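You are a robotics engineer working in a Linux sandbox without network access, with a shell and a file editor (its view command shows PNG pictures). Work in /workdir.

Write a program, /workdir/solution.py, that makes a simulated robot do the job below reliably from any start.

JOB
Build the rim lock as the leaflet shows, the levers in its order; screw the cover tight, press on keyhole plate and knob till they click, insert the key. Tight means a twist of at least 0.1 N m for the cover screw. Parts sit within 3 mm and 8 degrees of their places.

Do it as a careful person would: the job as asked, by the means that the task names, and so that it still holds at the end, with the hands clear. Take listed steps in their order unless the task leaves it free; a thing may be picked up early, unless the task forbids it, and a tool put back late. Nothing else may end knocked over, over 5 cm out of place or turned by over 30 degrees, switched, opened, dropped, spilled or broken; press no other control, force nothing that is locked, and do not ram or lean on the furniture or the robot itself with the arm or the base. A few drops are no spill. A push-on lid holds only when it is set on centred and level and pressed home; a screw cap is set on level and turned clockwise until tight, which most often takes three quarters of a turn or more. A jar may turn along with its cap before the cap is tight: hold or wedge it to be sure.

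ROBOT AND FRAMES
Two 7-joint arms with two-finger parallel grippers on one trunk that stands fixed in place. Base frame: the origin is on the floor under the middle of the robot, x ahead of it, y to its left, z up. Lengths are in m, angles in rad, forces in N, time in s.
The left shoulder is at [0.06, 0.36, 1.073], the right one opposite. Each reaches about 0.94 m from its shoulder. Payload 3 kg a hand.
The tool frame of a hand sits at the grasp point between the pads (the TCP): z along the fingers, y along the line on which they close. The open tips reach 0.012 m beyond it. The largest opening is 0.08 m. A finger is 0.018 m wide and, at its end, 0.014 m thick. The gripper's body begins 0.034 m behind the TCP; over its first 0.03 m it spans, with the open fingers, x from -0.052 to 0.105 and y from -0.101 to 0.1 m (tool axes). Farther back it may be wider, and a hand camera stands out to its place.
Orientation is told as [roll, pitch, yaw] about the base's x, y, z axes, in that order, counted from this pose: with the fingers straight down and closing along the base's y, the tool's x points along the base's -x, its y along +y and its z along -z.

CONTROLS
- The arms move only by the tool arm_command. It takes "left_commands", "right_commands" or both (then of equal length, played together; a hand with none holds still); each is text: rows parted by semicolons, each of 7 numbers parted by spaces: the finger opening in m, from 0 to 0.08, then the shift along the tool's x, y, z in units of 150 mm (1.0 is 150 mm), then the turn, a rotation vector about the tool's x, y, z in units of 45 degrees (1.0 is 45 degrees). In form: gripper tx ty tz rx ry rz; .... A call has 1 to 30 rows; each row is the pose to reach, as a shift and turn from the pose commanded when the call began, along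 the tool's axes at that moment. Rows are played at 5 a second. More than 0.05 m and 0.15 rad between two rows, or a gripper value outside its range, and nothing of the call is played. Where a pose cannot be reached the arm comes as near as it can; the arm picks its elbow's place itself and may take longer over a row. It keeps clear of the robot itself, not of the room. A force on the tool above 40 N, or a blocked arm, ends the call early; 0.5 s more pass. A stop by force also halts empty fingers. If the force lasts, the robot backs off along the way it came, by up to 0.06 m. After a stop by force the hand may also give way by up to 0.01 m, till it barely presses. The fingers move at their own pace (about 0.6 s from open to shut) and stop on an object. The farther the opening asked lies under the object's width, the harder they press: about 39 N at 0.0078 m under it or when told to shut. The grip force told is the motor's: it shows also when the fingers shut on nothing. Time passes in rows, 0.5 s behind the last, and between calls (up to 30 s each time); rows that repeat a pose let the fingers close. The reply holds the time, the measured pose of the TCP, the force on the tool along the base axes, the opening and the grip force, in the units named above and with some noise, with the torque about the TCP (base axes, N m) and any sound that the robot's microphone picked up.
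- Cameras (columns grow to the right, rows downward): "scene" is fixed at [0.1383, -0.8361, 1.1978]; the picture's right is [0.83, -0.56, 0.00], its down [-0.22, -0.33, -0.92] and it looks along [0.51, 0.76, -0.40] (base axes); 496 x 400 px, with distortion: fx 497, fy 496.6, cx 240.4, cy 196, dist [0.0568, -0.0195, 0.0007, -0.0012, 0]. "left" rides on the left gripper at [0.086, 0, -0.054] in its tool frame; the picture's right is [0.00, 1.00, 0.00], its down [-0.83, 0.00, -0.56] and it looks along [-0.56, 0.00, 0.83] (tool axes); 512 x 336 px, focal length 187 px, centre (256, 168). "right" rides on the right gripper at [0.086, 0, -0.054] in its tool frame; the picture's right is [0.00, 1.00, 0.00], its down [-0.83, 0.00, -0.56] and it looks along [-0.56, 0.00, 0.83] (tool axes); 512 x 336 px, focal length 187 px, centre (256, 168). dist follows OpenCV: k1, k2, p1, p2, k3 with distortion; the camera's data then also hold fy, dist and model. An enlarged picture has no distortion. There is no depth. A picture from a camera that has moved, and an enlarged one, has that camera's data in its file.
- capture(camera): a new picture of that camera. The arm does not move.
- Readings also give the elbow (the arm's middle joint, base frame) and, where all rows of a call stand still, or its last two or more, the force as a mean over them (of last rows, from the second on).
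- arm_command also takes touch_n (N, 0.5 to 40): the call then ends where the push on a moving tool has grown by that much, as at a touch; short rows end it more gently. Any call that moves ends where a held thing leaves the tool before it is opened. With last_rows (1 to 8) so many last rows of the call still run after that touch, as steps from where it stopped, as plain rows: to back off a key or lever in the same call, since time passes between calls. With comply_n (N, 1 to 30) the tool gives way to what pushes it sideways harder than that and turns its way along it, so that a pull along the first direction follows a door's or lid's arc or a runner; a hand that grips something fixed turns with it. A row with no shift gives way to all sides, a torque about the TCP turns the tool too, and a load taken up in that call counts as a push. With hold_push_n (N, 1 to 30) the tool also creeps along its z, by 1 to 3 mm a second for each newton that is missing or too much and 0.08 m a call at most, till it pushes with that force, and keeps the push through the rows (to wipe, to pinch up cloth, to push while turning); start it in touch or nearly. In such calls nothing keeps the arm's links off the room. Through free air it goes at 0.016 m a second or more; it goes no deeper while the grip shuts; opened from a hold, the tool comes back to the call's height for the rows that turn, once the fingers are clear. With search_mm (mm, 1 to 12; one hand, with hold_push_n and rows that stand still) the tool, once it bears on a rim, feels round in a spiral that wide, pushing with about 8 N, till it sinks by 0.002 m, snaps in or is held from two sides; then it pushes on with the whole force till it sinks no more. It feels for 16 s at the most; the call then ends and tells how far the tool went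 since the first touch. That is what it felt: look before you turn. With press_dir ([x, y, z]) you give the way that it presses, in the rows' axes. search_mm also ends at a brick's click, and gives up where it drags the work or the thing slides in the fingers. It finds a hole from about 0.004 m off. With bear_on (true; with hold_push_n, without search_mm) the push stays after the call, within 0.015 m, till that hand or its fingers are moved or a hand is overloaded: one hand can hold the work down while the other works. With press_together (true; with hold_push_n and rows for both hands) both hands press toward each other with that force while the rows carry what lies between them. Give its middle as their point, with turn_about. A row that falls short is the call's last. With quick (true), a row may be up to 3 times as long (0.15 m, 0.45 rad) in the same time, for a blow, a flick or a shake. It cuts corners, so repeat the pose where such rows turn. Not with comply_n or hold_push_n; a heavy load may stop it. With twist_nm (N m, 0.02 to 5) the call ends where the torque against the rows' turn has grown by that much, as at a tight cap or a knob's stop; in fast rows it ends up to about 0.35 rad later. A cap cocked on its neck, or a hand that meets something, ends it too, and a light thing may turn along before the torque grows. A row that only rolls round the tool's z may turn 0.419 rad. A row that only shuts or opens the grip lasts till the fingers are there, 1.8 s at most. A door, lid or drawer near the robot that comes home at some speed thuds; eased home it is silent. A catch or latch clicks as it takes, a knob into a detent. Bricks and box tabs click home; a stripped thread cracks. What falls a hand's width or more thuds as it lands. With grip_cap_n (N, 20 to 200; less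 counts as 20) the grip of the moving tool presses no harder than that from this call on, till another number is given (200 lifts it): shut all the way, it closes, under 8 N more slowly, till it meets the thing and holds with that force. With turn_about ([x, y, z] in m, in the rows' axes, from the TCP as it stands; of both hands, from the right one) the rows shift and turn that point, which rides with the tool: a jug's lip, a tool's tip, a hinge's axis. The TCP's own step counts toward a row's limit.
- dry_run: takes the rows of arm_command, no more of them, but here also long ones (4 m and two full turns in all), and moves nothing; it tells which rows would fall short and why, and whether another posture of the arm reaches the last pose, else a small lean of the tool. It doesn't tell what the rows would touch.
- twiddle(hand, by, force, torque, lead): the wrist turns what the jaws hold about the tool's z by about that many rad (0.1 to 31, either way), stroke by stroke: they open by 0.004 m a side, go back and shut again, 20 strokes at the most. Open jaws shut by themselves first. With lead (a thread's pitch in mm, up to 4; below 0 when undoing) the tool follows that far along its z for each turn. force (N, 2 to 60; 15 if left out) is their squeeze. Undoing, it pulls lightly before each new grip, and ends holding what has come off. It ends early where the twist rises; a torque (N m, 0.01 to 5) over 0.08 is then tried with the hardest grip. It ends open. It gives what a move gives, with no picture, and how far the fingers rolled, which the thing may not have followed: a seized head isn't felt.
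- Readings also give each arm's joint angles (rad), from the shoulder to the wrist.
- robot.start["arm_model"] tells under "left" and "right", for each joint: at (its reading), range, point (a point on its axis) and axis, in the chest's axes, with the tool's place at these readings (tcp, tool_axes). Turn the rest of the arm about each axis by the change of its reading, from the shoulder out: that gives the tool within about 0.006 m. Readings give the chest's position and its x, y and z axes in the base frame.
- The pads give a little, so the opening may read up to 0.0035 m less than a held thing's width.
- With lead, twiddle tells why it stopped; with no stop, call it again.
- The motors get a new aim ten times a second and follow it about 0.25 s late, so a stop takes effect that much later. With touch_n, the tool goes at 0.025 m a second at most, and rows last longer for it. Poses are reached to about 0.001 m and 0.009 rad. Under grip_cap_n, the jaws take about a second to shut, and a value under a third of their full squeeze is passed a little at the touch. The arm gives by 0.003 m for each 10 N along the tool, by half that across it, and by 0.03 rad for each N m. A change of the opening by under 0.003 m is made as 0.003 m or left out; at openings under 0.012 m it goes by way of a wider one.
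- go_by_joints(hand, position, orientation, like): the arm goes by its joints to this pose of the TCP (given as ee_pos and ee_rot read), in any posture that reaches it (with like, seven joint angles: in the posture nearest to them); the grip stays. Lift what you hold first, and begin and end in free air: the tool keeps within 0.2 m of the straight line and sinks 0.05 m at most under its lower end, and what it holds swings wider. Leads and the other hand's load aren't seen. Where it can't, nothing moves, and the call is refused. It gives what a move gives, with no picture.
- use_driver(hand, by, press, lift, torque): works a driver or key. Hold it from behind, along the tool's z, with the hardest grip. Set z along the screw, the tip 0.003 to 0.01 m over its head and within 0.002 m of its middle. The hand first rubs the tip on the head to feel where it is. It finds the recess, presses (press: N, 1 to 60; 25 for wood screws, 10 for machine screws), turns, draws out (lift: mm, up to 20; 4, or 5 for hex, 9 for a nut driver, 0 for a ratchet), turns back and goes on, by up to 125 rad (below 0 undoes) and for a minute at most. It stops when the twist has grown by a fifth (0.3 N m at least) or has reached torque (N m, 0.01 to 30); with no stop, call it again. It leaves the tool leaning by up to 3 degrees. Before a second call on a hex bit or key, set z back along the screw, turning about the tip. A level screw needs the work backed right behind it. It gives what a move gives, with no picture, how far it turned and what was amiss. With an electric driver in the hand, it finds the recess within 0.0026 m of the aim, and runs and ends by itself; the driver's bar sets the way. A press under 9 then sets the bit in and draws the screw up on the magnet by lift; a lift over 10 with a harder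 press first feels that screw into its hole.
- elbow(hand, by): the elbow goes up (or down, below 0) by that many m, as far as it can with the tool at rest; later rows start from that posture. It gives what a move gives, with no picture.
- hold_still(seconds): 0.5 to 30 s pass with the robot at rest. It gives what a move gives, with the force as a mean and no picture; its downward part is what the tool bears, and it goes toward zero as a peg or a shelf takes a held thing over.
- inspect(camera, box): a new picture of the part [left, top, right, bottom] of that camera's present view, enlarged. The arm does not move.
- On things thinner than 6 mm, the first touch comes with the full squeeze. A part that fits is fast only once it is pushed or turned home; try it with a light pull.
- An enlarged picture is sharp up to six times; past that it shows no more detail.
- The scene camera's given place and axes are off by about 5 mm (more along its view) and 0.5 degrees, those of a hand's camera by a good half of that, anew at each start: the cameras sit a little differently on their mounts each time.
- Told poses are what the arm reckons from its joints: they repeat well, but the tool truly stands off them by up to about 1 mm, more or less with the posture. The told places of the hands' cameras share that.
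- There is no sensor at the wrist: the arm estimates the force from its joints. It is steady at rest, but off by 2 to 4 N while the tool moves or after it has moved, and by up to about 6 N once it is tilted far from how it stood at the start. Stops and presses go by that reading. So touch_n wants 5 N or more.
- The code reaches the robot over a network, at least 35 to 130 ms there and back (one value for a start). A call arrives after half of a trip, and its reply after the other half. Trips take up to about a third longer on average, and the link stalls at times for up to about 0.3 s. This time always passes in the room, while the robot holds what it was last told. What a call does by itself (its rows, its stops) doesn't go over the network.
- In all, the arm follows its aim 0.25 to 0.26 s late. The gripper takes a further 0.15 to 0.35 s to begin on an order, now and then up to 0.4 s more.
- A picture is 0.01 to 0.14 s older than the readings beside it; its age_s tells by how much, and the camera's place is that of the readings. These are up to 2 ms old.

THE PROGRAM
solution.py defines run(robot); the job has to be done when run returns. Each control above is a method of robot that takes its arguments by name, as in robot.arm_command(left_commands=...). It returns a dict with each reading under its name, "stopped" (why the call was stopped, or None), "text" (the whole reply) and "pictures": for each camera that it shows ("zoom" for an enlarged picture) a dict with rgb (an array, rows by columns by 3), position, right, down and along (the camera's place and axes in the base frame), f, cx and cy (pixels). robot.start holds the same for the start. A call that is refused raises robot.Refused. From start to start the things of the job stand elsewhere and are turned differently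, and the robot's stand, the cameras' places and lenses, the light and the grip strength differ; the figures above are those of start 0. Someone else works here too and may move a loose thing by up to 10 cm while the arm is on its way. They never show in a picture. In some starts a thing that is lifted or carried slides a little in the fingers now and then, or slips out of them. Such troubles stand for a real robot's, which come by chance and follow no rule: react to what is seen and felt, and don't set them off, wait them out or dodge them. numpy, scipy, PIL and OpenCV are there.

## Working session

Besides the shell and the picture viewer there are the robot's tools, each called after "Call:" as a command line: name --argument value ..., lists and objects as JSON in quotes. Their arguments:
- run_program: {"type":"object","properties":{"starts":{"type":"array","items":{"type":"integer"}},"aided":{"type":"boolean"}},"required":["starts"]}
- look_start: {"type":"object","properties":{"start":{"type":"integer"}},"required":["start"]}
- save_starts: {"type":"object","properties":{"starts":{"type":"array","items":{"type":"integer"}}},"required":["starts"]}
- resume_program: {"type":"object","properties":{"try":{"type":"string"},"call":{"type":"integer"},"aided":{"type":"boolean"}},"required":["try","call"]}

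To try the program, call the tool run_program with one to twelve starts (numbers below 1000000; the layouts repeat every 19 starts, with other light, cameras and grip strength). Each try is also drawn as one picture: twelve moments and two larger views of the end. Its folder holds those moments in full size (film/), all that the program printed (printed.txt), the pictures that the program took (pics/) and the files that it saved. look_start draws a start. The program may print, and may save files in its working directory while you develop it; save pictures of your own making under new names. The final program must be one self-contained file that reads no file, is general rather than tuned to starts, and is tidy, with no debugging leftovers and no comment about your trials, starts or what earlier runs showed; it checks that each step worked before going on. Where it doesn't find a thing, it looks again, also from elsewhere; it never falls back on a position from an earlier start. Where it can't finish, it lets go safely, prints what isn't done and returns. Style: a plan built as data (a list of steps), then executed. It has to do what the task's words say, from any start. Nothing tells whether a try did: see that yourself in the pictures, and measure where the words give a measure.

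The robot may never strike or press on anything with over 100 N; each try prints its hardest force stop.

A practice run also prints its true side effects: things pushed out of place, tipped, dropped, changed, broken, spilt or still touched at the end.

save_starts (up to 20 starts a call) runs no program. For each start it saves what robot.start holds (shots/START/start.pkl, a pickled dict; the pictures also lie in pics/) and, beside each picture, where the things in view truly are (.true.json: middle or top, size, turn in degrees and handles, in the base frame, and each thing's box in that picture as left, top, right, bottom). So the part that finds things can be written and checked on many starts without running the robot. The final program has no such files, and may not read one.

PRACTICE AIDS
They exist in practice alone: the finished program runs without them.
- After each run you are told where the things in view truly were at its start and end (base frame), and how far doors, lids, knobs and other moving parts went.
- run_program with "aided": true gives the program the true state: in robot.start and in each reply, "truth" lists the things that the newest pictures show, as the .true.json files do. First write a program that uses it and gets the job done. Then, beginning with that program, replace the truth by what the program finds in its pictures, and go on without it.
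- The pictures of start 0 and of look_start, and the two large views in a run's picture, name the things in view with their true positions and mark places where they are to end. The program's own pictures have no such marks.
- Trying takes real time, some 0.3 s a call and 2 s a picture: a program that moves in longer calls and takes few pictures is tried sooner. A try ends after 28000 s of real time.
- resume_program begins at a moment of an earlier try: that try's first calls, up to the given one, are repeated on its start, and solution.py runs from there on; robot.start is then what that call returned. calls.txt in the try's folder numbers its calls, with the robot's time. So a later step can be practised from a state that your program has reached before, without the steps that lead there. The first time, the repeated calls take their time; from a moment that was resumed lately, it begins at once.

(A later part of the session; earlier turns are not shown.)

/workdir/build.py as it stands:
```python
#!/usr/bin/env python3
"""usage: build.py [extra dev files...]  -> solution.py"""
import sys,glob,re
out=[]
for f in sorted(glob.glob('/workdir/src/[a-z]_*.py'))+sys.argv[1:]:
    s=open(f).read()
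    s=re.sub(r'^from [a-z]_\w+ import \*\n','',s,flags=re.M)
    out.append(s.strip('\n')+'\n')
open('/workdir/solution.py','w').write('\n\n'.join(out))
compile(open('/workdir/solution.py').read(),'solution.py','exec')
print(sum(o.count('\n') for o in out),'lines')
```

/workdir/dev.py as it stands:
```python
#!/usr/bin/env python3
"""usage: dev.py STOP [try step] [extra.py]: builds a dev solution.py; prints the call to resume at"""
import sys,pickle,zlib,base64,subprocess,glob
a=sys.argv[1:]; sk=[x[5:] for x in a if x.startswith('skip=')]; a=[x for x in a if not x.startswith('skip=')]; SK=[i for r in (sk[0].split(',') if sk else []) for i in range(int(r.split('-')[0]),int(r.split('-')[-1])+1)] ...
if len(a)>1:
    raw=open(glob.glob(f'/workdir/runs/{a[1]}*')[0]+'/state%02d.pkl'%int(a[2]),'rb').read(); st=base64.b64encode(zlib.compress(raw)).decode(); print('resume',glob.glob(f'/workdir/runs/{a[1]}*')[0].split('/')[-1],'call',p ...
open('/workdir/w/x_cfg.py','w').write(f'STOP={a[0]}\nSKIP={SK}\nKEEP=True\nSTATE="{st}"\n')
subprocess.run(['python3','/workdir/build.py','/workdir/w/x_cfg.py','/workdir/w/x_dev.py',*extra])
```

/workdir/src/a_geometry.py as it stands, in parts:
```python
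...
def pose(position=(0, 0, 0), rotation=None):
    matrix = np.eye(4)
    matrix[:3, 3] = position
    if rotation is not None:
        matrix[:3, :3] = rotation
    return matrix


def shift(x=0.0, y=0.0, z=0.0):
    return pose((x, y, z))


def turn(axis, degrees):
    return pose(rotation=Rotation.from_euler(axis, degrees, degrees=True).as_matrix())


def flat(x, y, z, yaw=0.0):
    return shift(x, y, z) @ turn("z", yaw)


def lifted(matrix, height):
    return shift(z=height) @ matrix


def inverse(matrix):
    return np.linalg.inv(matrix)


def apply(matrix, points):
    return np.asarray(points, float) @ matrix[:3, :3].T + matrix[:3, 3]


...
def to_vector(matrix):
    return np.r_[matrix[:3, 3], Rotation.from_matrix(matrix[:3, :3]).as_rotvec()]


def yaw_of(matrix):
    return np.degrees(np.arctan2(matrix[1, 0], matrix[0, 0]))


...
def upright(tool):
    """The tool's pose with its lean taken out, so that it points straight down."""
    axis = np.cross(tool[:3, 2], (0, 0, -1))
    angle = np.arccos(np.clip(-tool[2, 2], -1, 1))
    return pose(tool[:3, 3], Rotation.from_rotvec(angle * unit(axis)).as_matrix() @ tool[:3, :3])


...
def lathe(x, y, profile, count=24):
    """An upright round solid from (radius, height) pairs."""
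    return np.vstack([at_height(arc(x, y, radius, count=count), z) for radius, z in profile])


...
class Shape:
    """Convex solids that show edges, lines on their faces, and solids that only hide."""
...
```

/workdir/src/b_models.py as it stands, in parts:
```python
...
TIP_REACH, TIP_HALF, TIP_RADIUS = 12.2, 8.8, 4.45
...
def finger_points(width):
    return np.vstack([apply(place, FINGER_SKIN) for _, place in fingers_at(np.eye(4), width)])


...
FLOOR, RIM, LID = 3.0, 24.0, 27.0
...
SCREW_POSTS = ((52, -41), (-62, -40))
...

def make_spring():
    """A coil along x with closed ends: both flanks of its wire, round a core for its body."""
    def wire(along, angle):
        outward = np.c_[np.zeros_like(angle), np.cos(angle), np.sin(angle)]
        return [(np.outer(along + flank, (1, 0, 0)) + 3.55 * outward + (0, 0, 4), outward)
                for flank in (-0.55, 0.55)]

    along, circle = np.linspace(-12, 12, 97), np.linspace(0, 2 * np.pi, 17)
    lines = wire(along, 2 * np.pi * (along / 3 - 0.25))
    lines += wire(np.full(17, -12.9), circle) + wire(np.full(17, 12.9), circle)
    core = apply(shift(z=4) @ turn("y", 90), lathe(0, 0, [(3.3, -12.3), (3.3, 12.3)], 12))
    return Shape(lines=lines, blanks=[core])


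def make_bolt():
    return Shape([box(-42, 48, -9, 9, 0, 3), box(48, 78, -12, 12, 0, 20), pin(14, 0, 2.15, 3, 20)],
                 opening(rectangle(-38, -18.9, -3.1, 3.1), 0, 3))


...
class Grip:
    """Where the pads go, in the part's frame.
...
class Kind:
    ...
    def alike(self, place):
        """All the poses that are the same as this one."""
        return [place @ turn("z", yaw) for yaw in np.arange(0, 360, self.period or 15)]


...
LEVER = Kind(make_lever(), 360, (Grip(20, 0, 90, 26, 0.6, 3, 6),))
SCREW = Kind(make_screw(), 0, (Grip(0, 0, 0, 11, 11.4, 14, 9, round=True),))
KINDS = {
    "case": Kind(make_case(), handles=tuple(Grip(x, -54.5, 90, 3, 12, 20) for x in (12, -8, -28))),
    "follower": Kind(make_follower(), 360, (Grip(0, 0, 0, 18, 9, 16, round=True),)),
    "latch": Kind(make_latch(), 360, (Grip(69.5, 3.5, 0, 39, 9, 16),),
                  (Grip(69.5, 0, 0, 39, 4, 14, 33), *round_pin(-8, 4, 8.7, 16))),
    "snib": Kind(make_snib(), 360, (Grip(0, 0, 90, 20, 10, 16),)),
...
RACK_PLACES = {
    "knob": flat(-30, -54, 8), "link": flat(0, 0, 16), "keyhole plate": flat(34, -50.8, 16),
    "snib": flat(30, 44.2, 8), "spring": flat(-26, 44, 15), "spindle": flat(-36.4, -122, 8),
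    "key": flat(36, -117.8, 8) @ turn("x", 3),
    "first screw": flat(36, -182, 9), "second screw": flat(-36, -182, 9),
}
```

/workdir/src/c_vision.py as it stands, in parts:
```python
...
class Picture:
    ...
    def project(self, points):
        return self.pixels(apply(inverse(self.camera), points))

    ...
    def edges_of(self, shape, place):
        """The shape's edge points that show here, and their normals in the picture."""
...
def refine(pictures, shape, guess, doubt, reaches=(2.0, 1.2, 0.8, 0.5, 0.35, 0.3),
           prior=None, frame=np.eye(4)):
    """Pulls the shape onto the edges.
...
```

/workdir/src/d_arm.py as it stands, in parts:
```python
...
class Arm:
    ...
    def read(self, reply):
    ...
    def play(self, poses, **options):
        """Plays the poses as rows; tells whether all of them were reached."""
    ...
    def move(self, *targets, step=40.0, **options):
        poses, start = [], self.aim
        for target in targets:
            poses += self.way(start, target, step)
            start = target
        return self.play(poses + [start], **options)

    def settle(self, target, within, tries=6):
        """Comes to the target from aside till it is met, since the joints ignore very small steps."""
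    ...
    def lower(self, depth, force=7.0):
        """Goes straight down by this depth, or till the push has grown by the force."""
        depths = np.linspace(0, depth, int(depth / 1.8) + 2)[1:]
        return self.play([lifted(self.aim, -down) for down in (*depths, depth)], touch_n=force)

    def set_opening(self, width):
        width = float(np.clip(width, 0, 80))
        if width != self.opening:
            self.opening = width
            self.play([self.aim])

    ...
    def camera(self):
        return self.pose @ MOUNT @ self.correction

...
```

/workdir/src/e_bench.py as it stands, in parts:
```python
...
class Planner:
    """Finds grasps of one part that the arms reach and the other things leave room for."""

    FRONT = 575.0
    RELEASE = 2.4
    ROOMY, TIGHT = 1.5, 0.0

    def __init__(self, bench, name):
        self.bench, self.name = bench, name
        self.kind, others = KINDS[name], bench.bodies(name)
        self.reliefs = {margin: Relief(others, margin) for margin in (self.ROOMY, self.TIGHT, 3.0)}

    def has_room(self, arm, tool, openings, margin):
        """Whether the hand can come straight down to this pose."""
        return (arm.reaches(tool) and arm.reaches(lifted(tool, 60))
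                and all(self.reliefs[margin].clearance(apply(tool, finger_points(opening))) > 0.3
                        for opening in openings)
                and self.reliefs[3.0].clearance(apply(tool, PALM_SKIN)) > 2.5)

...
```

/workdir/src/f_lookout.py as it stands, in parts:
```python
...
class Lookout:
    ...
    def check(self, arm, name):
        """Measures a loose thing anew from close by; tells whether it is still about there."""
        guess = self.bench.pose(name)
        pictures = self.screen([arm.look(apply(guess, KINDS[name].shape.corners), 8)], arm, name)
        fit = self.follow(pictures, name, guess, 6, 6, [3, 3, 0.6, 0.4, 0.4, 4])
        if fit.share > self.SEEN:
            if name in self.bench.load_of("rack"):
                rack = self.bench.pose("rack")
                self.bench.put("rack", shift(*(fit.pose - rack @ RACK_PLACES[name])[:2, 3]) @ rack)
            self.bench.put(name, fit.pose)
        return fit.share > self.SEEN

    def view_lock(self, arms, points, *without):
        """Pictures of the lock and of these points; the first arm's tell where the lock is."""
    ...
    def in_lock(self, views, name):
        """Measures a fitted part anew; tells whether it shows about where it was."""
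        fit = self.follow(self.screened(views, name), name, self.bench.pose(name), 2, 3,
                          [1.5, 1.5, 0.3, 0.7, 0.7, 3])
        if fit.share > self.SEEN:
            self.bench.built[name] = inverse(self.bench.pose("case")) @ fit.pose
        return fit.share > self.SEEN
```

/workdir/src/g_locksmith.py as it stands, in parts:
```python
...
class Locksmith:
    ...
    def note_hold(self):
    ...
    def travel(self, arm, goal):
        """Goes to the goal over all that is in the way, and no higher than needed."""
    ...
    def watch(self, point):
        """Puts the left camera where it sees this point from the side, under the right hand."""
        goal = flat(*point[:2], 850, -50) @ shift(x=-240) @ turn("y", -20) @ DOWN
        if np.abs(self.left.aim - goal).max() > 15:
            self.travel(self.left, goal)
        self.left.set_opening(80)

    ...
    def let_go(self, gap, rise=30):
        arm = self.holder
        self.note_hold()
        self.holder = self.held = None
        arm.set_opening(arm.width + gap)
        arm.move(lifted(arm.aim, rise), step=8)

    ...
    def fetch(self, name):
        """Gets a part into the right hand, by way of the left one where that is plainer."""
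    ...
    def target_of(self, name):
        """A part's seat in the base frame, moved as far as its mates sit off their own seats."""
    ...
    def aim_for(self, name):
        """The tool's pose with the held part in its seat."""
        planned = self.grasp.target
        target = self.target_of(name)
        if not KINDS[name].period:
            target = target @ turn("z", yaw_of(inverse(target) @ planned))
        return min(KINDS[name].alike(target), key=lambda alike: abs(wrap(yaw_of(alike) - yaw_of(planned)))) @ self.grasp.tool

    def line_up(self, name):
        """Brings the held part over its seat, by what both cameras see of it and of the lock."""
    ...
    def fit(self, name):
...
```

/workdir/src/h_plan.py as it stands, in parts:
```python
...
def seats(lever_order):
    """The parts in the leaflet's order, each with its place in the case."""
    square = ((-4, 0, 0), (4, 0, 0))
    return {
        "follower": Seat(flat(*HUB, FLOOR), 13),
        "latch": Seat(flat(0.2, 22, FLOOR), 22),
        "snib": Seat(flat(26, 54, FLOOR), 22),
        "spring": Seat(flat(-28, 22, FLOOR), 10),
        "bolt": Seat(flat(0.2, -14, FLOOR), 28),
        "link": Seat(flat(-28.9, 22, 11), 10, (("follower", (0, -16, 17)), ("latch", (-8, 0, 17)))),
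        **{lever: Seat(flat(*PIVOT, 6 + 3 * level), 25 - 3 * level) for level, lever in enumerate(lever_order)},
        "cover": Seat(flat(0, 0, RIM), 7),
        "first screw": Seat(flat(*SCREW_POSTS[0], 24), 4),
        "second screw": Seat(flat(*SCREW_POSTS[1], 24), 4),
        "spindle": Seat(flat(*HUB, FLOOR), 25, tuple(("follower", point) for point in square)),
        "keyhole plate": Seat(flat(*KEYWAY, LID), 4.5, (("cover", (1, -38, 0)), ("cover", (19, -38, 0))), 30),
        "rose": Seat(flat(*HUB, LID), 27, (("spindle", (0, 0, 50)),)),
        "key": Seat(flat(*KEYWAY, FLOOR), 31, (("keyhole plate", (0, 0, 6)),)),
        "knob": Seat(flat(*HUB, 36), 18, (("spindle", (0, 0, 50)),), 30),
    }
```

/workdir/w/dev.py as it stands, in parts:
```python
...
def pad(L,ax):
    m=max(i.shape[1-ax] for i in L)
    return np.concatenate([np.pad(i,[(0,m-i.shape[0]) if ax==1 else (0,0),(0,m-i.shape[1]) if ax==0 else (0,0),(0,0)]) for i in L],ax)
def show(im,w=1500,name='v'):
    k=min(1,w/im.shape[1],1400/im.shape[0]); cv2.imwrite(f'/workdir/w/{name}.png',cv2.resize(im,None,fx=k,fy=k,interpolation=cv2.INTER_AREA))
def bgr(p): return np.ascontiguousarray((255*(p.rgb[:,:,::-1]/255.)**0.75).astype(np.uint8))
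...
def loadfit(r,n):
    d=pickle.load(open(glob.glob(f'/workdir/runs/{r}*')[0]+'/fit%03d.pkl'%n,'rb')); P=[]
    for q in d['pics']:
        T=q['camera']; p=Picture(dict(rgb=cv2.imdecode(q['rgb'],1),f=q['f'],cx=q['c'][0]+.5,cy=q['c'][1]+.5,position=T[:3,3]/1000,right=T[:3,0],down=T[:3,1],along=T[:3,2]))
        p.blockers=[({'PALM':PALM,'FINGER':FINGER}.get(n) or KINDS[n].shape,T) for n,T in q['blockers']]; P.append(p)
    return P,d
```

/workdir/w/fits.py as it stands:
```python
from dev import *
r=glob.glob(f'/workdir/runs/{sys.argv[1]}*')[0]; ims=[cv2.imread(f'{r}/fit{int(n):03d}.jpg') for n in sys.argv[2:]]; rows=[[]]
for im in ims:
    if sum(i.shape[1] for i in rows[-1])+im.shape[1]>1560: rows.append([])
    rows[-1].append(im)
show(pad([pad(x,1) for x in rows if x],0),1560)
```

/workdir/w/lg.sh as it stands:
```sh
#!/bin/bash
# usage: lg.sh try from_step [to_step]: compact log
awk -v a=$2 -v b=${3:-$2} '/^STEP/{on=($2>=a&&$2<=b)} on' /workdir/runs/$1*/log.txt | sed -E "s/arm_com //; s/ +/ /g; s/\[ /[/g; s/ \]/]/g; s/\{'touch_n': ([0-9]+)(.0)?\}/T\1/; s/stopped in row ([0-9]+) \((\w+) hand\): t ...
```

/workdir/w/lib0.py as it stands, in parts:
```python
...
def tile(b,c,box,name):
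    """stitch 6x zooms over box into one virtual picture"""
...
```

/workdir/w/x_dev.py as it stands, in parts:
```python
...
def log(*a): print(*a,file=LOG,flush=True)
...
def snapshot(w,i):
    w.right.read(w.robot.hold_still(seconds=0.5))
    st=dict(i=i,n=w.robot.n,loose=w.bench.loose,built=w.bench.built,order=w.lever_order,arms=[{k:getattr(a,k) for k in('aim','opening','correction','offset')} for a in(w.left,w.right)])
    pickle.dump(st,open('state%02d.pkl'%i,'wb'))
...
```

View /workdir/w/v.png

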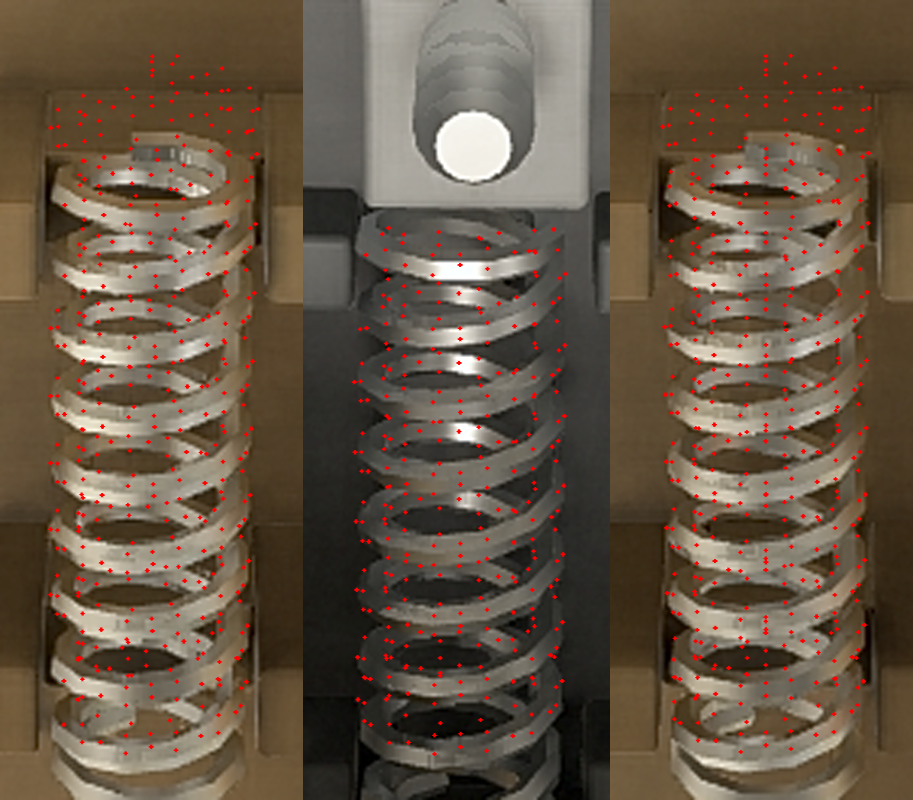

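```bash
cd /workdir/w && cat > t_prof.py <<'E'
from dev import *
ims=[]
for r,n,dx in(('019',1,0),('018',17,0),('019',4,0),('019',6,-3)):
    P,d=loadfit(r,n); p=P[0]; T=d['pose']@shift(dx)
    if (T[:3,0]@(p.camera[:3,3]-T[:3,3]))<0: T=T@turn('z',180)
    # unwrap the cylinder r=4
    X,A=np.meshgrid(np.arange(-17,17,.025),np.radians(np.arange(20,160,.8)))
    pts=np.stack([X,4*np.cos(A),4+4*np.sin(A)],-1); q=p.project(apply(T,pts.reshape(-1,3))).reshape(*X.shape,2).astype(np.float32)
    im=cv2.remap(bgr(p),q[...,0],q[...,1],cv2.INTER_CUBIC)
    for x in range(-16,17): cv2.line(im,(int((x+17)*40),80),(int((x+17)*40),95),(0,0,255) if x%5 else (255,0,0),1+(x==0))
    ims.append(im)
show(pad(ims,0))
E
python3 t_prof.py
```

```text
(no output)
```

View /workdir/w/v.png

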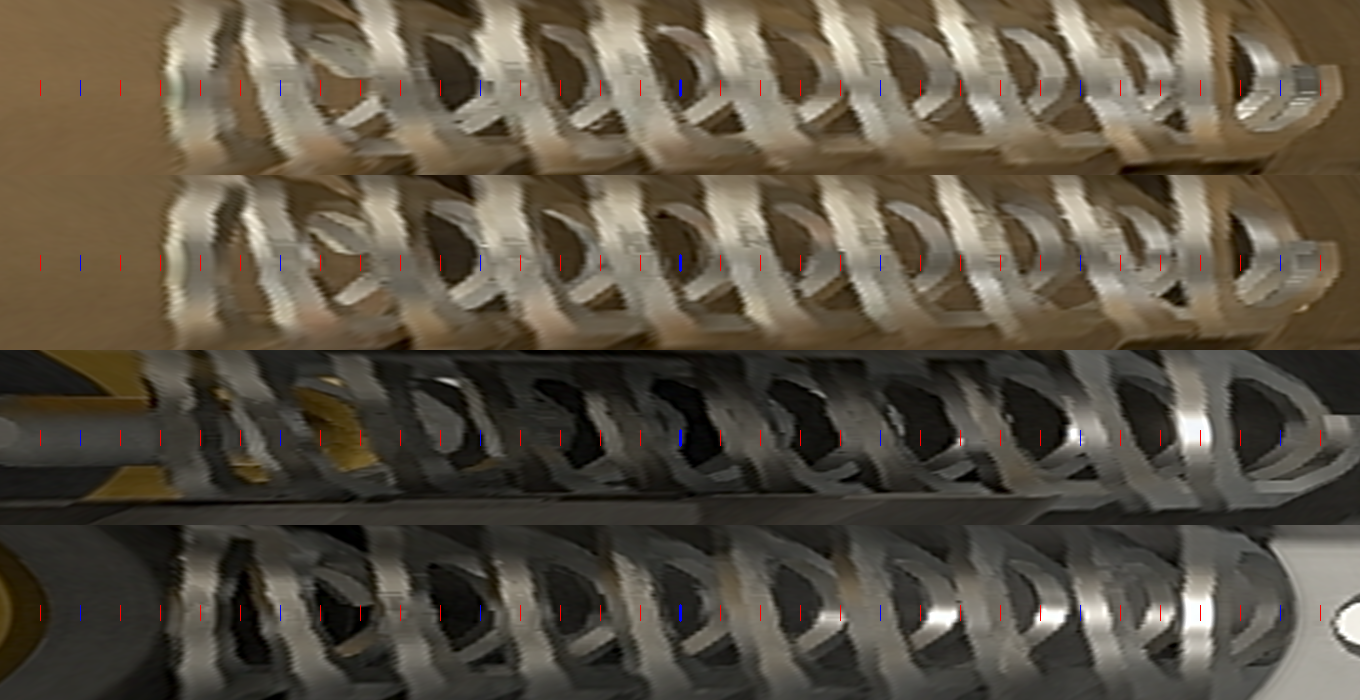

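```bash
cd /workdir/w && cat > t_helix.py <<'E'
from dev import *
def make(mid=0,ends=1.0,face=True,R=3.9,w=0.42):
    def wire(first,last,flank,radius,axial=0):
        turns=np.linspace(first,last,int(16*(last-first))+1)
        along=np.interp(turns,(0,0.75,9.25,10),(-13,-12.3,12.3,13))+flank
        outward=np.c_[0*turns,np.sin(2*np.pi*turns),-np.cos(2*np.pi*turns)]
        return np.outer(along,(1,0,0))+radius*outward+(0,0,4),(np.tile((axial,0.,0.),(len(turns),1)) if axial else outward)
    lines=[wire(a,b,f,R) for a,b in((0,ends),(10-ends,10)) for f in(-w,w)]
    if mid: lines+=[wire(4,6,f,R) for f in(-w,w)]
    if face: lines+=[wire(a,a+1,s*w,r,s) for a,s in((0,-1),(9,1)) for r in(R,R-.85)]
    core=apply(shift(z=4)@turn('y',90),lathe(0,0,[(3.6,-12.3),(3.6,12.3)],12))
    return Shape(lines=lines,blanks=[core],spacing=0.7)
D=[(*loadfit(r,n),dx) for r,n,dx in(('019',1,0),('018',17,0),('019',4,0),('019',6,-3))]
for kw in(dict(),dict(face=False),dict(ends=2),dict(ends=2,face=False),dict(mid=1),dict(mid=1,ends=2)):
    sh=make(**kw); o=[]; G=[]
    for P,d,dx in D:
        T=d['pose']@shift(dx); fs=[refine(P[:1],sh,T@shift(k*2.9),[2,2,.6,.4,.4,3],reaches=(1.2,.8,.5,.35,.3)) for k in(-1,0,1)]; o.append('/'.join('%.2f'%f.share for f in fs)+' %+.1f,%+.1f'%tuple((inverse(T)@fs[1].pose)[:2,3])); G.append(fs[1].pose)
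    print(kw,o)
sh=make(ends=2); ims=[]
for (P,d,dx),T in zip(D,G):
    p=P[0]; q=p.project(apply(T,sh.corners)); lo=np.clip(q.min(0)-15,0,None).astype(int); hi=np.minimum(q.max(0)+15,p.rgb.shape[1::-1]).astype(int); k=700/(hi-lo)[1]
    im=cv2.resize(bgr(p)[lo[1]:hi[1],lo[0]:hi[0]],None,fx=k,fy=k,interpolation=cv2.INTER_CUBIC)
    for u in (p.project(apply(T,p.edges_of(sh,T)[0]))-lo+.5)*k-.5: cv2.circle(im,tuple((u*8).round().astype(int)),12,(0,0,255),-1,cv2.LINE_AA,3)
    ims.append(im)
show(pad(ims,1))
E
time python3 t_helix.py
```

```text
{} ['0.49/0.73/0.47 +0.3,-0.0', '0.44/0.72/0.53 +0.3,+0.0', '0.38/0.72/0.43 +0.3,+0.3', '0.57/0.54/0.60 +0.1,+0.4']
{'face': False} ['0.46/0.86/0.55 +0.3,-0.1', '0.31/0.79/0.59 +0.3,-0.1', '0.49/0.81/0.50 +0.4,+0.2', '0.60/0.94/0.71 +0.3,-0.2']
{'ends': 2} ['0.49/0.69/0.59 +0.3,-0.0', '0.51/0.71/0.59 +0.3,+0.1', '0.49/0.71/0.45 +0.3,+0.3', '0.63/0.81/0.74 +0.3,-0.2']
{'ends': 2, 'face': False} ['0.49/0.77/0.65 +0.3,-0.1', '0.49/0.79/0.63 +0.3,+0.1', '0.46/0.77/0.62 +0.3,+0.3', '0.65/0.81/0.74 +0.3,-0.2']
{'mid': 1} ['0.55/0.74/0.51 +0.3,+0.0', '0.52/0.72/0.57 +0.3,+0.1', '0.53/0.70/0.47 +0.2,+0.3', '0.53/0.84/0.51 +0.3,-0.1']
{'mid': 1, 'ends': 2} ['0.54/0.69/0.60 +0.3,+0.0', '0.54/0.72/0.59 +0.3,+0.1', '0.51/0.69/0.45 +0.2,+0.4', '0.57/0.81/0.60 +0.3,-0.1']
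real	0m2.300s
user	0m2.516s
sys	0m0.096s
```

View /workdir/w/v.png

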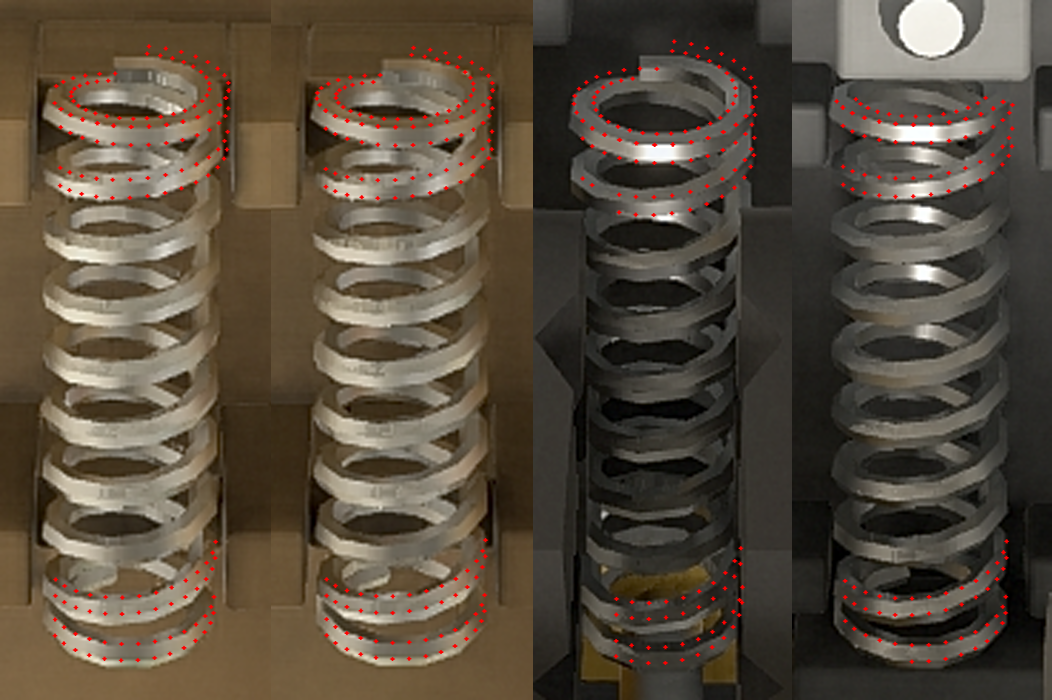

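```bash
cd /workdir/w && python3 - <<'E'
s=open('t_helix.py').read()
s=s.replace("lathe(0,0,[(3.6,-12.3),(3.6,12.3)],12)","lathe(0,0,[(R-.5,-12.3),(R-.5,12.3)],12)")
s=s.replace("for kw in(dict(),dict(face=False),dict(ends=2),dict(ends=2,face=False),dict(mid=1),dict(mid=1,ends=2)):","for kw in [dict(mid=m,face=f,R=R) for f in(0,1) for m in(0,1) for R in (3.85,3.55,3.7)]:").replace("sh=make(ends=2);","sh=make(**kw);")
open('t_helix.py','w').write(s)
E
python3 t_helix.py
```

```text
{'mid': 0, 'face': 0, 'R': 3.85} ['0.39/0.86/0.57 +0.3,-0.1', '0.33/0.80/0.55 +0.3,-0.0', '0.51/0.86/0.53 +0.3,+0.3', '0.65/0.94/0.71 +0.3,-0.2']
{'mid': 0, 'face': 0, 'R': 3.55} ['0.46/0.77/0.50 +0.2,-0.1', '0.46/0.79/0.57 +0.1,-0.1', '0.50/0.79/0.52 -0.2,+0.2', '0.57/0.91/0.71 +0.1,-0.4']
{'mid': 0, 'face': 0, 'R': 3.7} ['0.43/0.80/0.54 +0.2,-0.0', '0.37/0.80/0.55 +0.2,-0.0', '0.44/0.86/0.57 +0.3,+0.2', '0.64/0.92/0.75 +0.2,-0.3']
{'mid': 1, 'face': 0, 'R': 3.85} ['0.61/0.78/0.56 +0.3,+0.0', '0.51/0.78/0.56 +0.4,+0.0', '0.50/0.76/0.51 +0.2,+0.5', '0.78/0.87/0.60 +0.5,-0.1']
{'mid': 1, 'face': 0, 'R': 3.55} ['0.55/0.76/0.53 +0.2,-0.2', '0.51/0.71/0.60 +0.1,-0.1', '0.53/0.71/0.58 -0.1,+0.2', '0.75/0.89/0.81 +0.3,-0.2']
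{'mid': 1, 'face': 0, 'R': 3.7} ['0.57/0.77/0.54 +0.2,-0.1', '0.52/0.77/0.60 +0.2,-0.1', '0.52/0.79/0.52 +0.1,+0.4', '0.80/0.90/0.64 +0.4,-0.1']
{'mid': 0, 'face': 1, 'R': 3.85} ['0.47/0.69/0.56 +0.3,+0.0', '0.43/0.68/0.57 +0.3,+0.0', '0.48/0.76/0.44 +0.3,+0.2', '0.60/0.50/0.65 +0.0,+0.4']
{'mid': 0, 'face': 1, 'R': 3.55} ['0.47/0.71/0.50 +0.1,-0.1', '0.47/0.70/0.50 +0.1,-0.1', '0.52/0.75/0.35 -0.1,+0.2', '0.58/0.77/0.71 +0.1,-0.3']
{'mid': 0, 'face': 1, 'R': 3.7} ['0.53/0.69/0.53 +0.3,-0.0', '0.47/0.65/0.53 +0.2,-0.0', '0.56/0.76/0.30 +0.2,+0.1', '0.62/0.84/0.84 +0.2,-0.3']
{'mid': 1, 'face': 1, 'R': 3.85} ['0.55/0.72/0.48 +0.3,+0.0', '0.53/0.72/0.49 +0.3,+0.0', '0.52/0.74/0.45 +0.2,+0.4', '0.53/0.86/0.60 +0.3,-0.2']
{'mid': 1, 'face': 1, 'R': 3.55} ['0.51/0.72/0.52 +0.1,-0.2', '0.51/0.67/0.48 +0.2,-0.1', '0.43/0.72/0.47 -0.1,+0.3', '0.68/0.79/0.81 +0.1,-0.0']
{'mid': 1, 'face': 1, 'R': 3.7} ['0.60/0.68/0.54 +0.3,-0.1', '0.55/0.66/0.52 +0.2,-0.0', '0.48/0.69/0.47 +0.1,+0.5', '0.66/0.83/0.63 +0.2,-0.2']
```

View /workdir/w/v.png

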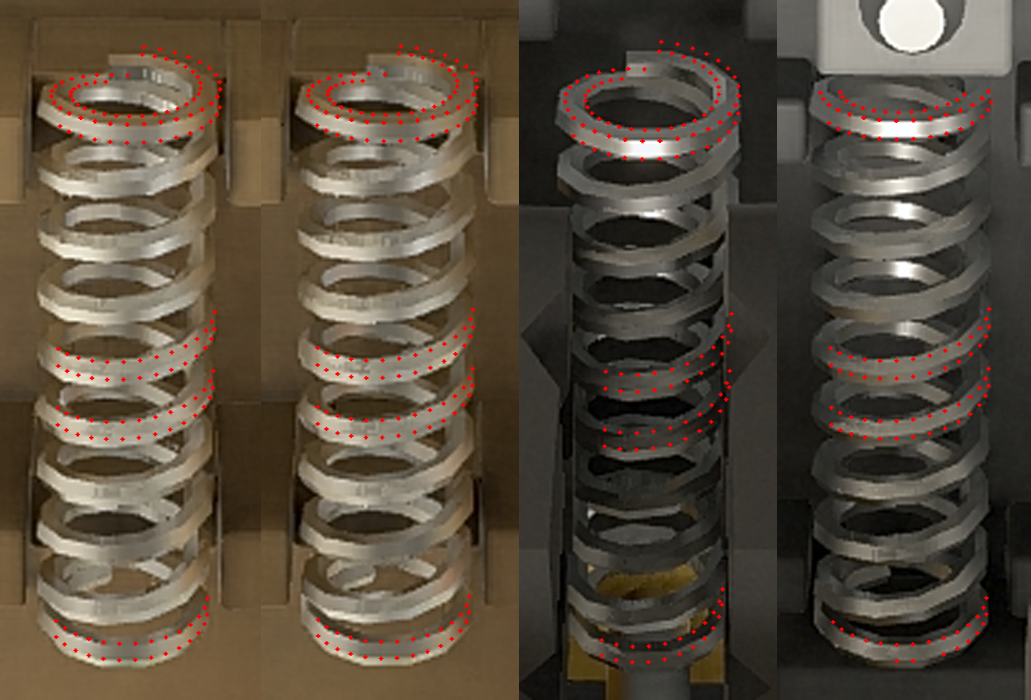

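```bash
cd /workdir && python3 - <<'E'
import re
p='src/b_models.py'; s=open(p).read()
a=s.index("def make_spring"); b=s.index("def make_bolt")
s=s[:a]+'''def make_spring():
    """A coil along x. Only its two end turns are drawn, since all the others look alike."""
    def wire(first, flank):
        turns = np.linspace(first, first + 1, 25)
        along = np.interp(turns, (0, 0.75, 9.25, 10), (-13, -12.3, 12.3, 13)) + flank
        outward = np.c_[0 * turns, np.sin(2 * np.pi * turns), -np.cos(2 * np.pi * turns)]
        return np.outer(along, (1, 0, 0)) + 3.8 * outward + (0, 0, 4), outward

    core = apply(shift(z=4) @ turn("y", 90), lathe(0, 0, [(3.3, -12.3), (3.3, 12.3)], 12))
    return Shape(lines=[wire(first, flank) for first in (0, 9) for flank in (-0.42, 0.42)], blanks=[core])


'''+s[b:]
s=s.replace("Grip(0, 0, 0, 11, 11.4, 14, 9, round=True)","Grip(0, 0, 0, 11, 11, 14, 9, round=True)")
open(p,'w').write(s)
p='src/d_arm.py'; s=open(p).read()
s=s.replace('''    def set_opening(self''','''    def twiddle(self, turns, torque, lead):
        """Turns what stands between the fingers clockwise, stroke by stroke; ends with them open."""
        self.read(self.robot.twiddle(hand=self.side, by=2 * np.pi * turns, force=15, torque=torque, lead=lead))
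        self.aim, self.opening = self.pose, self.width

    def set_opening(self''')
open(p,'w').write(s)
p='src/h_plan.py'; s=open(p).read()
s=s.replace("[0], 24), 4)","[0], 22.5), 5)").replace("[1], 24), 4)","[1], 22.5), 5)")
open(p,'w').write(s)
E
cat > w/x_late.py <<'E'
def say(a): print('  ',[l for l in a.text.split('\n') if not re.match(r'(t:|left_|right_|chest|\w+ joints allow)',l)])
def where(w,n,T=None): d=to_vector(inverse(w.bench.pose('case'))@(w.bench.pose(n) if T is None else T)); print(n,'in case',d[:3],np.degrees(d[3:]))
def after(w):
    a=w.right
    name='first screw'; log('STEP',16)
    w.fit(name); where(w,name)
    tool=pose((w.bench.pose('case')@[*SCREW_POSTS[0],LID+1+TIP_REACH,1])[:3],upright(a.aim)[:3,:3])
    a.opening=19; a.move(lifted(tool,14)); a.settle(lifted(tool,10),0.4); a.lower(10)
    for k in range(3):
        a.twiddle(4.9,0.2,0.05); say(a)
        if 'twist' in a.text or 'tight' in a.text: break
    a.move(lifted(a.aim,30),step=8)
    w.bench.built[name]=flat(*SCREW_POSTS[0],16)
    v=w.lookout.view_lock([a,w.left],apply(w.bench.pose(name),SCREW.shape.corners)); w.lookout.in_lock(v,name); where(w,name); print(yaw_of(w.bench.pose('case')))
    snapshot(w,17)
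E
python3 dev.py 16 021 16 w/x_late.py
```

```text
1635 lines
resume 021_start0 call 138
```

Call:
resume_program --try "021_start0" --call 138

```text
start 0: the program crashed; ended at 184 s after 2 calls; force stops 0; side effects: none; picture: runs/024_start0/film.png
truly, at the start (base frame, m): rim lock case middle [0.783, -0.074, 0.758], turned -69.0 degrees; dead bolt middle [0.858, 0.135, 0.75], turned -96.0 degrees; red lever middle [0.678, 0.149, 0.757], turned -101.0 degrees; yellow lever middle [0.755, 0.239, 0.757], turned -101.0 degrees; green lever middle [0.621, 0.16, 0.757], turned -101.0 degrees; blue lever middle [0.698, 0.251, 0.757], turned -101.0 degrees; white lever middle [0.735, 0.137, 0.757], turned -101.0 degrees; bevelled latch middle [0.845, 0.304, 0.749], turned -95.0 degrees; brass follower middle [0.657, 0.389, 0.75], turned -71.0 degrees; latch spring middle [0.83, -0.258, 0.759], turned -92.0 degrees; copper link middle [0.785, -0.282, 0.758], turned -92.0 degrees; snib slide middle [0.828, -0.314, 0.758], turned -92.0 degrees; black lock cover middle [0.698, -0.454, 0.746], turned -82.0 degrees; square spindle middle [0.664, -0.242, 0.773], turned -92.0 degrees; brass rose middle [0.646, 0.261, 0.752], turned -101.0 degrees; long door key middle [0.664, -0.315, 0.786], turned -92.0 degrees
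truly, at the end (base frame, m): rim lock case middle [0.743, -0.089, 0.758], turned -69.0 degrees; dead bolt middle [0.858, 0.135, 0.75], turned -96.0 degrees; red lever middle [0.678, 0.149, 0.757], turned -101.0 degrees; yellow lever middle [0.755, 0.239, 0.757], turned -101.0 degrees; green lever middle [0.621, 0.16, 0.757], turned -101.0 degrees; blue lever middle [0.698, 0.251, 0.757], turned -101.0 degrees; white lever middle [0.735, 0.137, 0.757], turned -101.0 degrees; bevelled latch middle [0.845, 0.304, 0.749], turned -95.0 degrees; latch spring middle [0.83, -0.258, 0.759], turned -92.0 degrees; copper link middle [0.785, -0.282, 0.758], turned -92.0 degrees; snib slide middle [0.828, -0.314, 0.758], turned -92.0 degrees; black lock cover middle [0.744, -0.089, 0.773], turned -69.0 degrees; square spindle middle [0.664, -0.242, 0.773], turned -92.0 degrees; brass rose middle [0.646, 0.261, 0.752], turned -101.0 degrees; long door key middle [0.664, -0.315, 0.786], turned -92.0 degrees; cover screw middle [0.604, -0.241, 0.756], turned -92.0 degrees
REPLAY OFF [ 0.37 -0.04 -4.9 ]
Traceback (most recent call last):
  File "solution.py", line 1637, in run
    if 'after' in globals(): after(w)
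                             ~~~~~^^^
  File "solution.py", line 1646, in after
    w.fit(name); where(w,name)
    ~~~~~^^^^^^
  File "solution.py", line 1534, in fit
    self.fetch(name)
    ~~~~~~~~~~^^^^^^
  File "solution.py", line 1471, in fetch
    self.slide(self.left, name, 70)
    ~~~~~~~~~~^^^^^^^^^^^^^^^^^^^^^
  File "solution.py", line 1442, in slide
    self.take(arm, name, lambda: Planner(self.bench, name).slide(arm, distance))
    ~~~~~~~~~^^^^^^^^^^^^^^^^^^^^^^^^^^^^^^^^^^^^^^^^^^^^^^^^^^^^^^^^^^^^^^^^^^^
  File "solution.py", line 1412, in take
    grasp = self.approach(arm, name, choose)
  File "solution.py", line 1400, in approach
    raise Setback(f"no way to take the {name}")
<run_path>.Setback: no way to take the first screw
```

```bash
cd /workdir && sed -i 's/Grip(0, 0, 0, 11, 11, 14, 9, round=True)/Grip(0, 0, 0, 11, 11.4, 14, 9, round=True)/' src/b_models.py && python3 dev.py 16 021 16 w/x_late.py
```

```text
1635 lines
resume 021_start0 call 138
```

Call:
resume_program --try "021_start0" --call 138

```text
start 0: the program crashed; ended at 187 s after 4 calls; force stops 0; side effects: none; picture: runs/025_start0/film.png
truly, at the start (base frame, m): rim lock case middle [0.783, -0.074, 0.758], turned -69.0 degrees; dead bolt middle [0.858, 0.135, 0.75], turned -96.0 degrees; red lever middle [0.678, 0.149, 0.757], turned -101.0 degrees; yellow lever middle [0.755, 0.239, 0.757], turned -101.0 degrees; green lever middle [0.621, 0.16, 0.757], turned -101.0 degrees; blue lever middle [0.698, 0.251, 0.757], turned -101.0 degrees; white lever middle [0.735, 0.137, 0.757], turned -101.0 degrees; bevelled latch middle [0.845, 0.304, 0.749], turned -95.0 degrees; brass follower middle [0.657, 0.389, 0.75], turned -71.0 degrees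; latch spring middle [0.83, -0.258, 0.759], turned -92.0 degrees; copper link middle [0.785, -0.282, 0.758], turned -92.0 degrees; snib slide middle [0.828, -0.314, 0.758], turned -92.0 degrees; black lock cover middle [0.698, -0.454, 0.746], turned -82.0 degrees; square spindle middle [0.664, -0.242, 0.773], turned -92.0 degrees; brass rose middle [0.646, 0.261, 0.752], turned -101.0 degrees; long door key middle [0.664, -0.315, 0.786], turned -92.0 degrees
truly, at the end (base frame, m): rim lock case middle [0.743, -0.089, 0.758], turned -69.0 degrees; dead bolt middle [0.858, 0.135, 0.75], turned -96.0 degrees; red lever middle [0.678, 0.149, 0.757], turned -101.0 degrees; yellow lever middle [0.755, 0.239, 0.757], turned -101.0 degrees; green lever middle [0.621, 0.16, 0.757], turned -101.0 degrees; blue lever middle [0.698, 0.251, 0.757], turned -101.0 degrees; white lever middle [0.735, 0.137, 0.757], turned -101.0 degrees; latch spring middle [0.83, -0.258, 0.759], turned -92.0 degrees; copper link middle [0.785, -0.282, 0.758], turned -92.0 degrees; snib slide middle [0.828, -0.314, 0.758], turned -92.0 degrees; black lock cover middle [0.744, -0.089, 0.773], turned -69.0 degrees; square spindle middle [0.664, -0.242, 0.773], turned -92.0 degrees; brass rose middle [0.646, 0.261, 0.752], turned -101.0 degrees; long door key middle [0.664, -0.315, 0.786], turned -92.0 degrees; cover screw middle [0.604, -0.241, 0.756], turned -92.0 degrees; cover screw middle [0.602, -0.313, 0.756], turned -92.0 degrees
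REPLAY OFF [ 0.37 -0.04 -4.9 ]
Traceback (most recent call last):
  File "solution.py", line 1637, in run
    if 'after' in globals(): after(w)
                             ~~~~~^^^
  File "solution.py", line 1646, in after
    w.fit(name); where(w,name)
    ~~~~~^^^^^^
  File "solution.py", line 1534, in fit
    self.fetch(name)
    ~~~~~~~~~~^^^^^^
  File "solution.py", line 1475, in fetch
    self.take(self.right, name, direct)
    ~~~~~~~~~^^^^^^^^^^^^^^^^^^^^^^^^^^
  File "solution.py", line 1412, in take
    grasp = self.approach(arm, name, choose)
  File "solution.py", line 1400, in approach
    raise Setback(f"no way to take the {name}")
<run_path>.Setback: no way to take the first screw
```

```bash
cd /workdir && python3 - <<'E'
p='src/e_bench.py'; s=open(p).read()
s=s.replace("""apply(tool, finger_points(opening))) > 0.3
""","""apply(tool, finger_points(opening))) > self.LEAST[margin]
""").replace("""    ROOMY, TIGHT = 1.5, 0.0
""","""    ROOMY, TIGHT = 1.5, 0.0
    LEAST = {ROOMY: 0.2, TIGHT: -0.6}
""")
open(p,'w').write(s)
p='src/f_lookout.py'; s=open(p).read()
s=s.replace("shift(*(fit.pose - rack @ RACK_PLACES[name])[:2, 3]) @ rack","pose((fit.pose - rack @ RACK_PLACES[name])[:3, 3]) @ rack")
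open(p,'w').write(s)
E
python3 dev.py 16 021 16 w/x_late.py
```

```text
1636 lines
resume 021_start0 call 138
```

Call:
resume_program --try "021_start0" --call 138

```text
start 0: the program ran to its end; ended at 424 s after 43 calls; force stops 0; side effects: none; picture: runs/026_start0/film.png
truly, at the start (base frame, m): rim lock case middle [0.783, -0.074, 0.758], turned -69.0 degrees; dead bolt middle [0.858, 0.135, 0.75], turned -96.0 degrees; red lever middle [0.678, 0.149, 0.757], turned -101.0 degrees; yellow lever middle [0.755, 0.239, 0.757], turned -101.0 degrees; green lever middle [0.621, 0.16, 0.757], turned -101.0 degrees; blue lever middle [0.698, 0.251, 0.757], turned -101.0 degrees; white lever middle [0.735, 0.137, 0.757], turned -101.0 degrees; bevelled latch middle [0.845, 0.304, 0.749], turned -95.0 degrees; brass follower middle [0.657, 0.389, 0.75], turned -71.0 degrees; latch spring middle [0.83, -0.258, 0.759], turned -92.0 degrees; copper link middle [0.785, -0.282, 0.758], turned -92.0 degrees; snib slide middle [0.828, -0.314, 0.758], turned -92.0 degrees; black lock cover middle [0.698, -0.454, 0.746], turned -82.0 degrees; square spindle middle [0.664, -0.242, 0.773], turned -92.0 degrees; brass rose middle [0.646, 0.261, 0.752], turned -101.0 degrees; long door key middle [0.664, -0.315, 0.786], turned -92.0 degrees
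truly, at the end (base frame, m): rim lock case middle [0.743, -0.089, 0.758], turned -69.0 degrees; dead bolt middle [0.858, 0.135, 0.75], turned -96.0 degrees; red lever middle [0.678, 0.149, 0.757], turned -101.0 degrees; yellow lever middle [0.755, 0.239, 0.757], turned -101.0 degrees; green lever middle [0.621, 0.16, 0.757], turned -101.0 degrees; blue lever middle [0.698, 0.251, 0.757], turned -101.0 degrees; white lever middle [0.735, 0.137, 0.757], turned -101.0 degrees; bevelled latch middle [0.845, 0.304, 0.749], turned -95.0 degrees; brass follower middle [0.756, -0.032, 0.756], turned -70.0 degrees; latch spring middle [0.83, -0.258, 0.759], turned -92.0 degrees; copper link middle [0.785, -0.282, 0.758], turned -92.0 degrees; snib slide middle [0.828, -0.314, 0.758], turned -92.0 degrees; black lock cover middle [0.742, -0.089, 0.773], turned -69.0 degrees; square spindle middle [0.664, -0.242, 0.773], turned -92.0 degrees; long door key middle [0.664, -0.315, 0.786], turned -92.0 degrees; cover screw middle [0.604, -0.241, 0.756], turned -92.0 degrees
REPLAY OFF [ 0.37 -0.04 -4.9 ]
first screw in case [ 51.94 -41.85  22.44] [-0.23 -0.04  0.06]
   ['fingers rolled: 15.184', 'strokes: 8']
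   ['fingers rolled: 15.708', 'strokes: 6']
   ['fingers rolled: 10.908', 'strokes: 9']
first screw in case [ 51.7  -41.39  16.04] [-0.1   0.09  0.01]
-68.88145197217148
stopped before 16 503 s
```

```bash
cd /workdir && W=330 w/lg.sh 026 16 | tail -19; tail -n 14 runs/026_start0/calls.txt | cut -c1-300; cd w; python3 fits.py 026 6 9
```

```text
 #162 r r3 p=[723.6 -151.5 794.7] w=8.8 F=[0.9 -0.1 0.2] 
 #163 r r5 T7 p=[723.5 -151.7 788.3] w=8.8 F=[1.7 0. 1.2] 
 #164 r r1 p=[723.8 -151.5 788.2] w=10.9 F=[1.3 0.2 -0.7] 
 #165 r r5 p=[722.7 -151.5 818.1] w=10.9 F=[-0.5 1.8 -0.4] 
 fit8 view_lock cover p=[744.41 -88.64 766.45] yaw -69.3 tilt 0.1 share 0.82 n 307 d0=[0.15 -0.17 0.03] [-0.04 0.02 0.08]
 fit9 in_lock screw p=[723.7 -152. 764.91] yaw -69.2 tilt 0.3 share 0.78 n 95 d0=[0.29 0.09 -0.06] [-0.23 -0.04 0.06]
 #168 r r2 p=[723.5 -152.2 796.4] w=18.9 F=[0. 1.5 0.1] 
 #169 r r3 p=[723.7 -151.8 793.] w=18.9 F=[1.5 -0.1 -0.2] 
 #170 r r3 p=[723.8 -152.3 792.8] w=18.9 F=[0.8 0.6 0.7] 
 #171 r r3 p=[724.4 -152.4 792.4] w=18.9 F=[-0.5 0.5 -0.3] 
 #172 r r7 T7 p=[724.1 -152.3 782.2] w=18.9 F=[0.1 -0.2 1.9] 
 #173 twiddle r r1 {'hand': 'right', 'by': 30.787608005179976, 'force': 15, 'torque': 0.2, 'lead': 0.05} p=[723.7 -152. 781.2] w=17.8 F=[-0.3 0.2 -0.4] fingers rolled: 15.184 | strokes: 8
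 #174 twiddle r r1 {'hand': 'right', 'by': 30.787608005179976, 'force': 15, 'torque': 0.2, 'lead': 0.05} p=[723.2 -152.5 781.2] w=17.8 F=[-0.3 -0.5 0.4] fingers rolled: 15.708 | strokes: 6
 #175 twiddle r r1 {'hand': 'right', 'by': 30.787608005179976, 'force': 15, 'torque': 0.2, 'lead': 0.05} p=[722.5 -152.2 782.9] w=17.1 F=[-1.1 -0.6 -0.8] fingers rolled: 10.908 | strokes: 9
 #176 r r5 p=[722.1 -152. 812.8] w=17.1 F=[-1. 0.4 -0.3] 
 fit10 view_lock cover p=[742.38 -89.09 766.3] yaw -68.9 tilt 0.0 share 0.80 n 336 d0=[-0.22 -0.09 -0.15] [-0.03 -0.03 0.4]
 fit11 view_lock cover p=[741.85 -88.82 765.99] yaw -68.9 tilt 0.1 share 0.60 n 402 d0=[0.36 -0.04 -0.31] [-0.15 0.1 -0.]
 fit12 in_lock screw p=[722.44 -152.21 758.4] yaw -68.9 tilt 0.2 share 0.73 n 126 d0=[-0.12 0.08 0.04] [-0.1 0.09 0.01]
 #181 hold_st r r1 {'seconds': 0.5} p=[722.1 -152. 812.7] w=17.1 F=[-1. 0.4 -0.4] 
168 215.6 s arm_command
169 216.7 s arm_command
170 217.8 s arm_command
171 219.0 s arm_command
172 220.9 s arm_command
173 281.8 s twiddle
174 341.9 s twiddle
175 420.6 s twiddle
176 422.1 s arm_command
177 422.2 s inspect
178 422.2 s inspect
179 422.6 s inspect
180 422.7 s inspect
181 424.3 s hold_still
```

View /workdir/w/v.png

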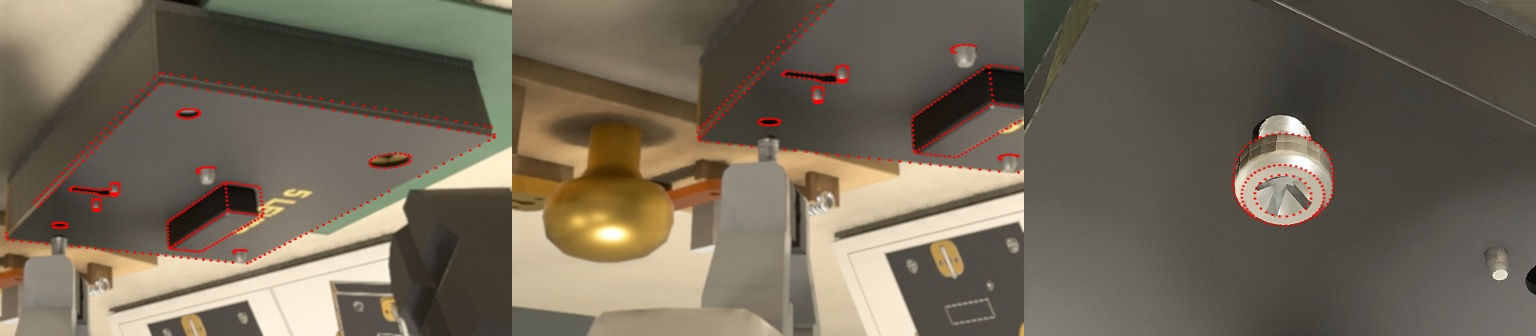

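```bash
cd /workdir
cat > w/x_late.py <<'E'
def say(a): print('  ',[l for l in a.text.split('\n') if not re.match(r'(t:|left_|right_|chest|\w+ joints allow)',l)])
def where(w,n,T=None): d=to_vector(inverse(w.bench.pose('case'))@(w.bench.pose(n) if T is None else T)); print(n,'in case',d[:3],np.degrees(d[3:]))
def after(w):
    a=w.right
    for i,name in enumerate(('spindle','keyhole plate','rose','key','knob')):
        log('STEP',18+i); seat=w.seats[name]
        w.fetch(name)
        w.travel(a,lifted(w.aim_for(name),seat.entry+4)); w.watch(w.target_of(name)[:3,3]); w.line_up(name); home=w.aim_for(name)
        a.settle(lifted(home,seat.entry+1),0.25); a.lower(min(seat.entry+5,34),7); w.note_hold(); where(w,name); say(a)
        if a.pose[2,3]>home[2,3]+seat.entry-3.5:
            a.play([a.aim]*3,hold_push_n=10,search_mm=2); a.aim=a.pose; w.note_hold(); where(w,name); say(a)
        a.lower(8,seat.push); w.note_hold(); where(w,name); say(a)
        w.let_go(2.4); w.bench.built[name]=inverse(w.bench.pose('case'))@w.bench.loose.pop(name)
        v=w.lookout.view_lock([a,w.left],apply(w.bench.pose(name),KINDS[name].shape.corners)); print(w.lookout.in_lock(v,name)); where(w,name)
        snapshot(w,19+i)
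E
python3 dev.py 16 021 16 w/x_late.py
```

```text
1636 lines
resume 021_start0 call 138
```

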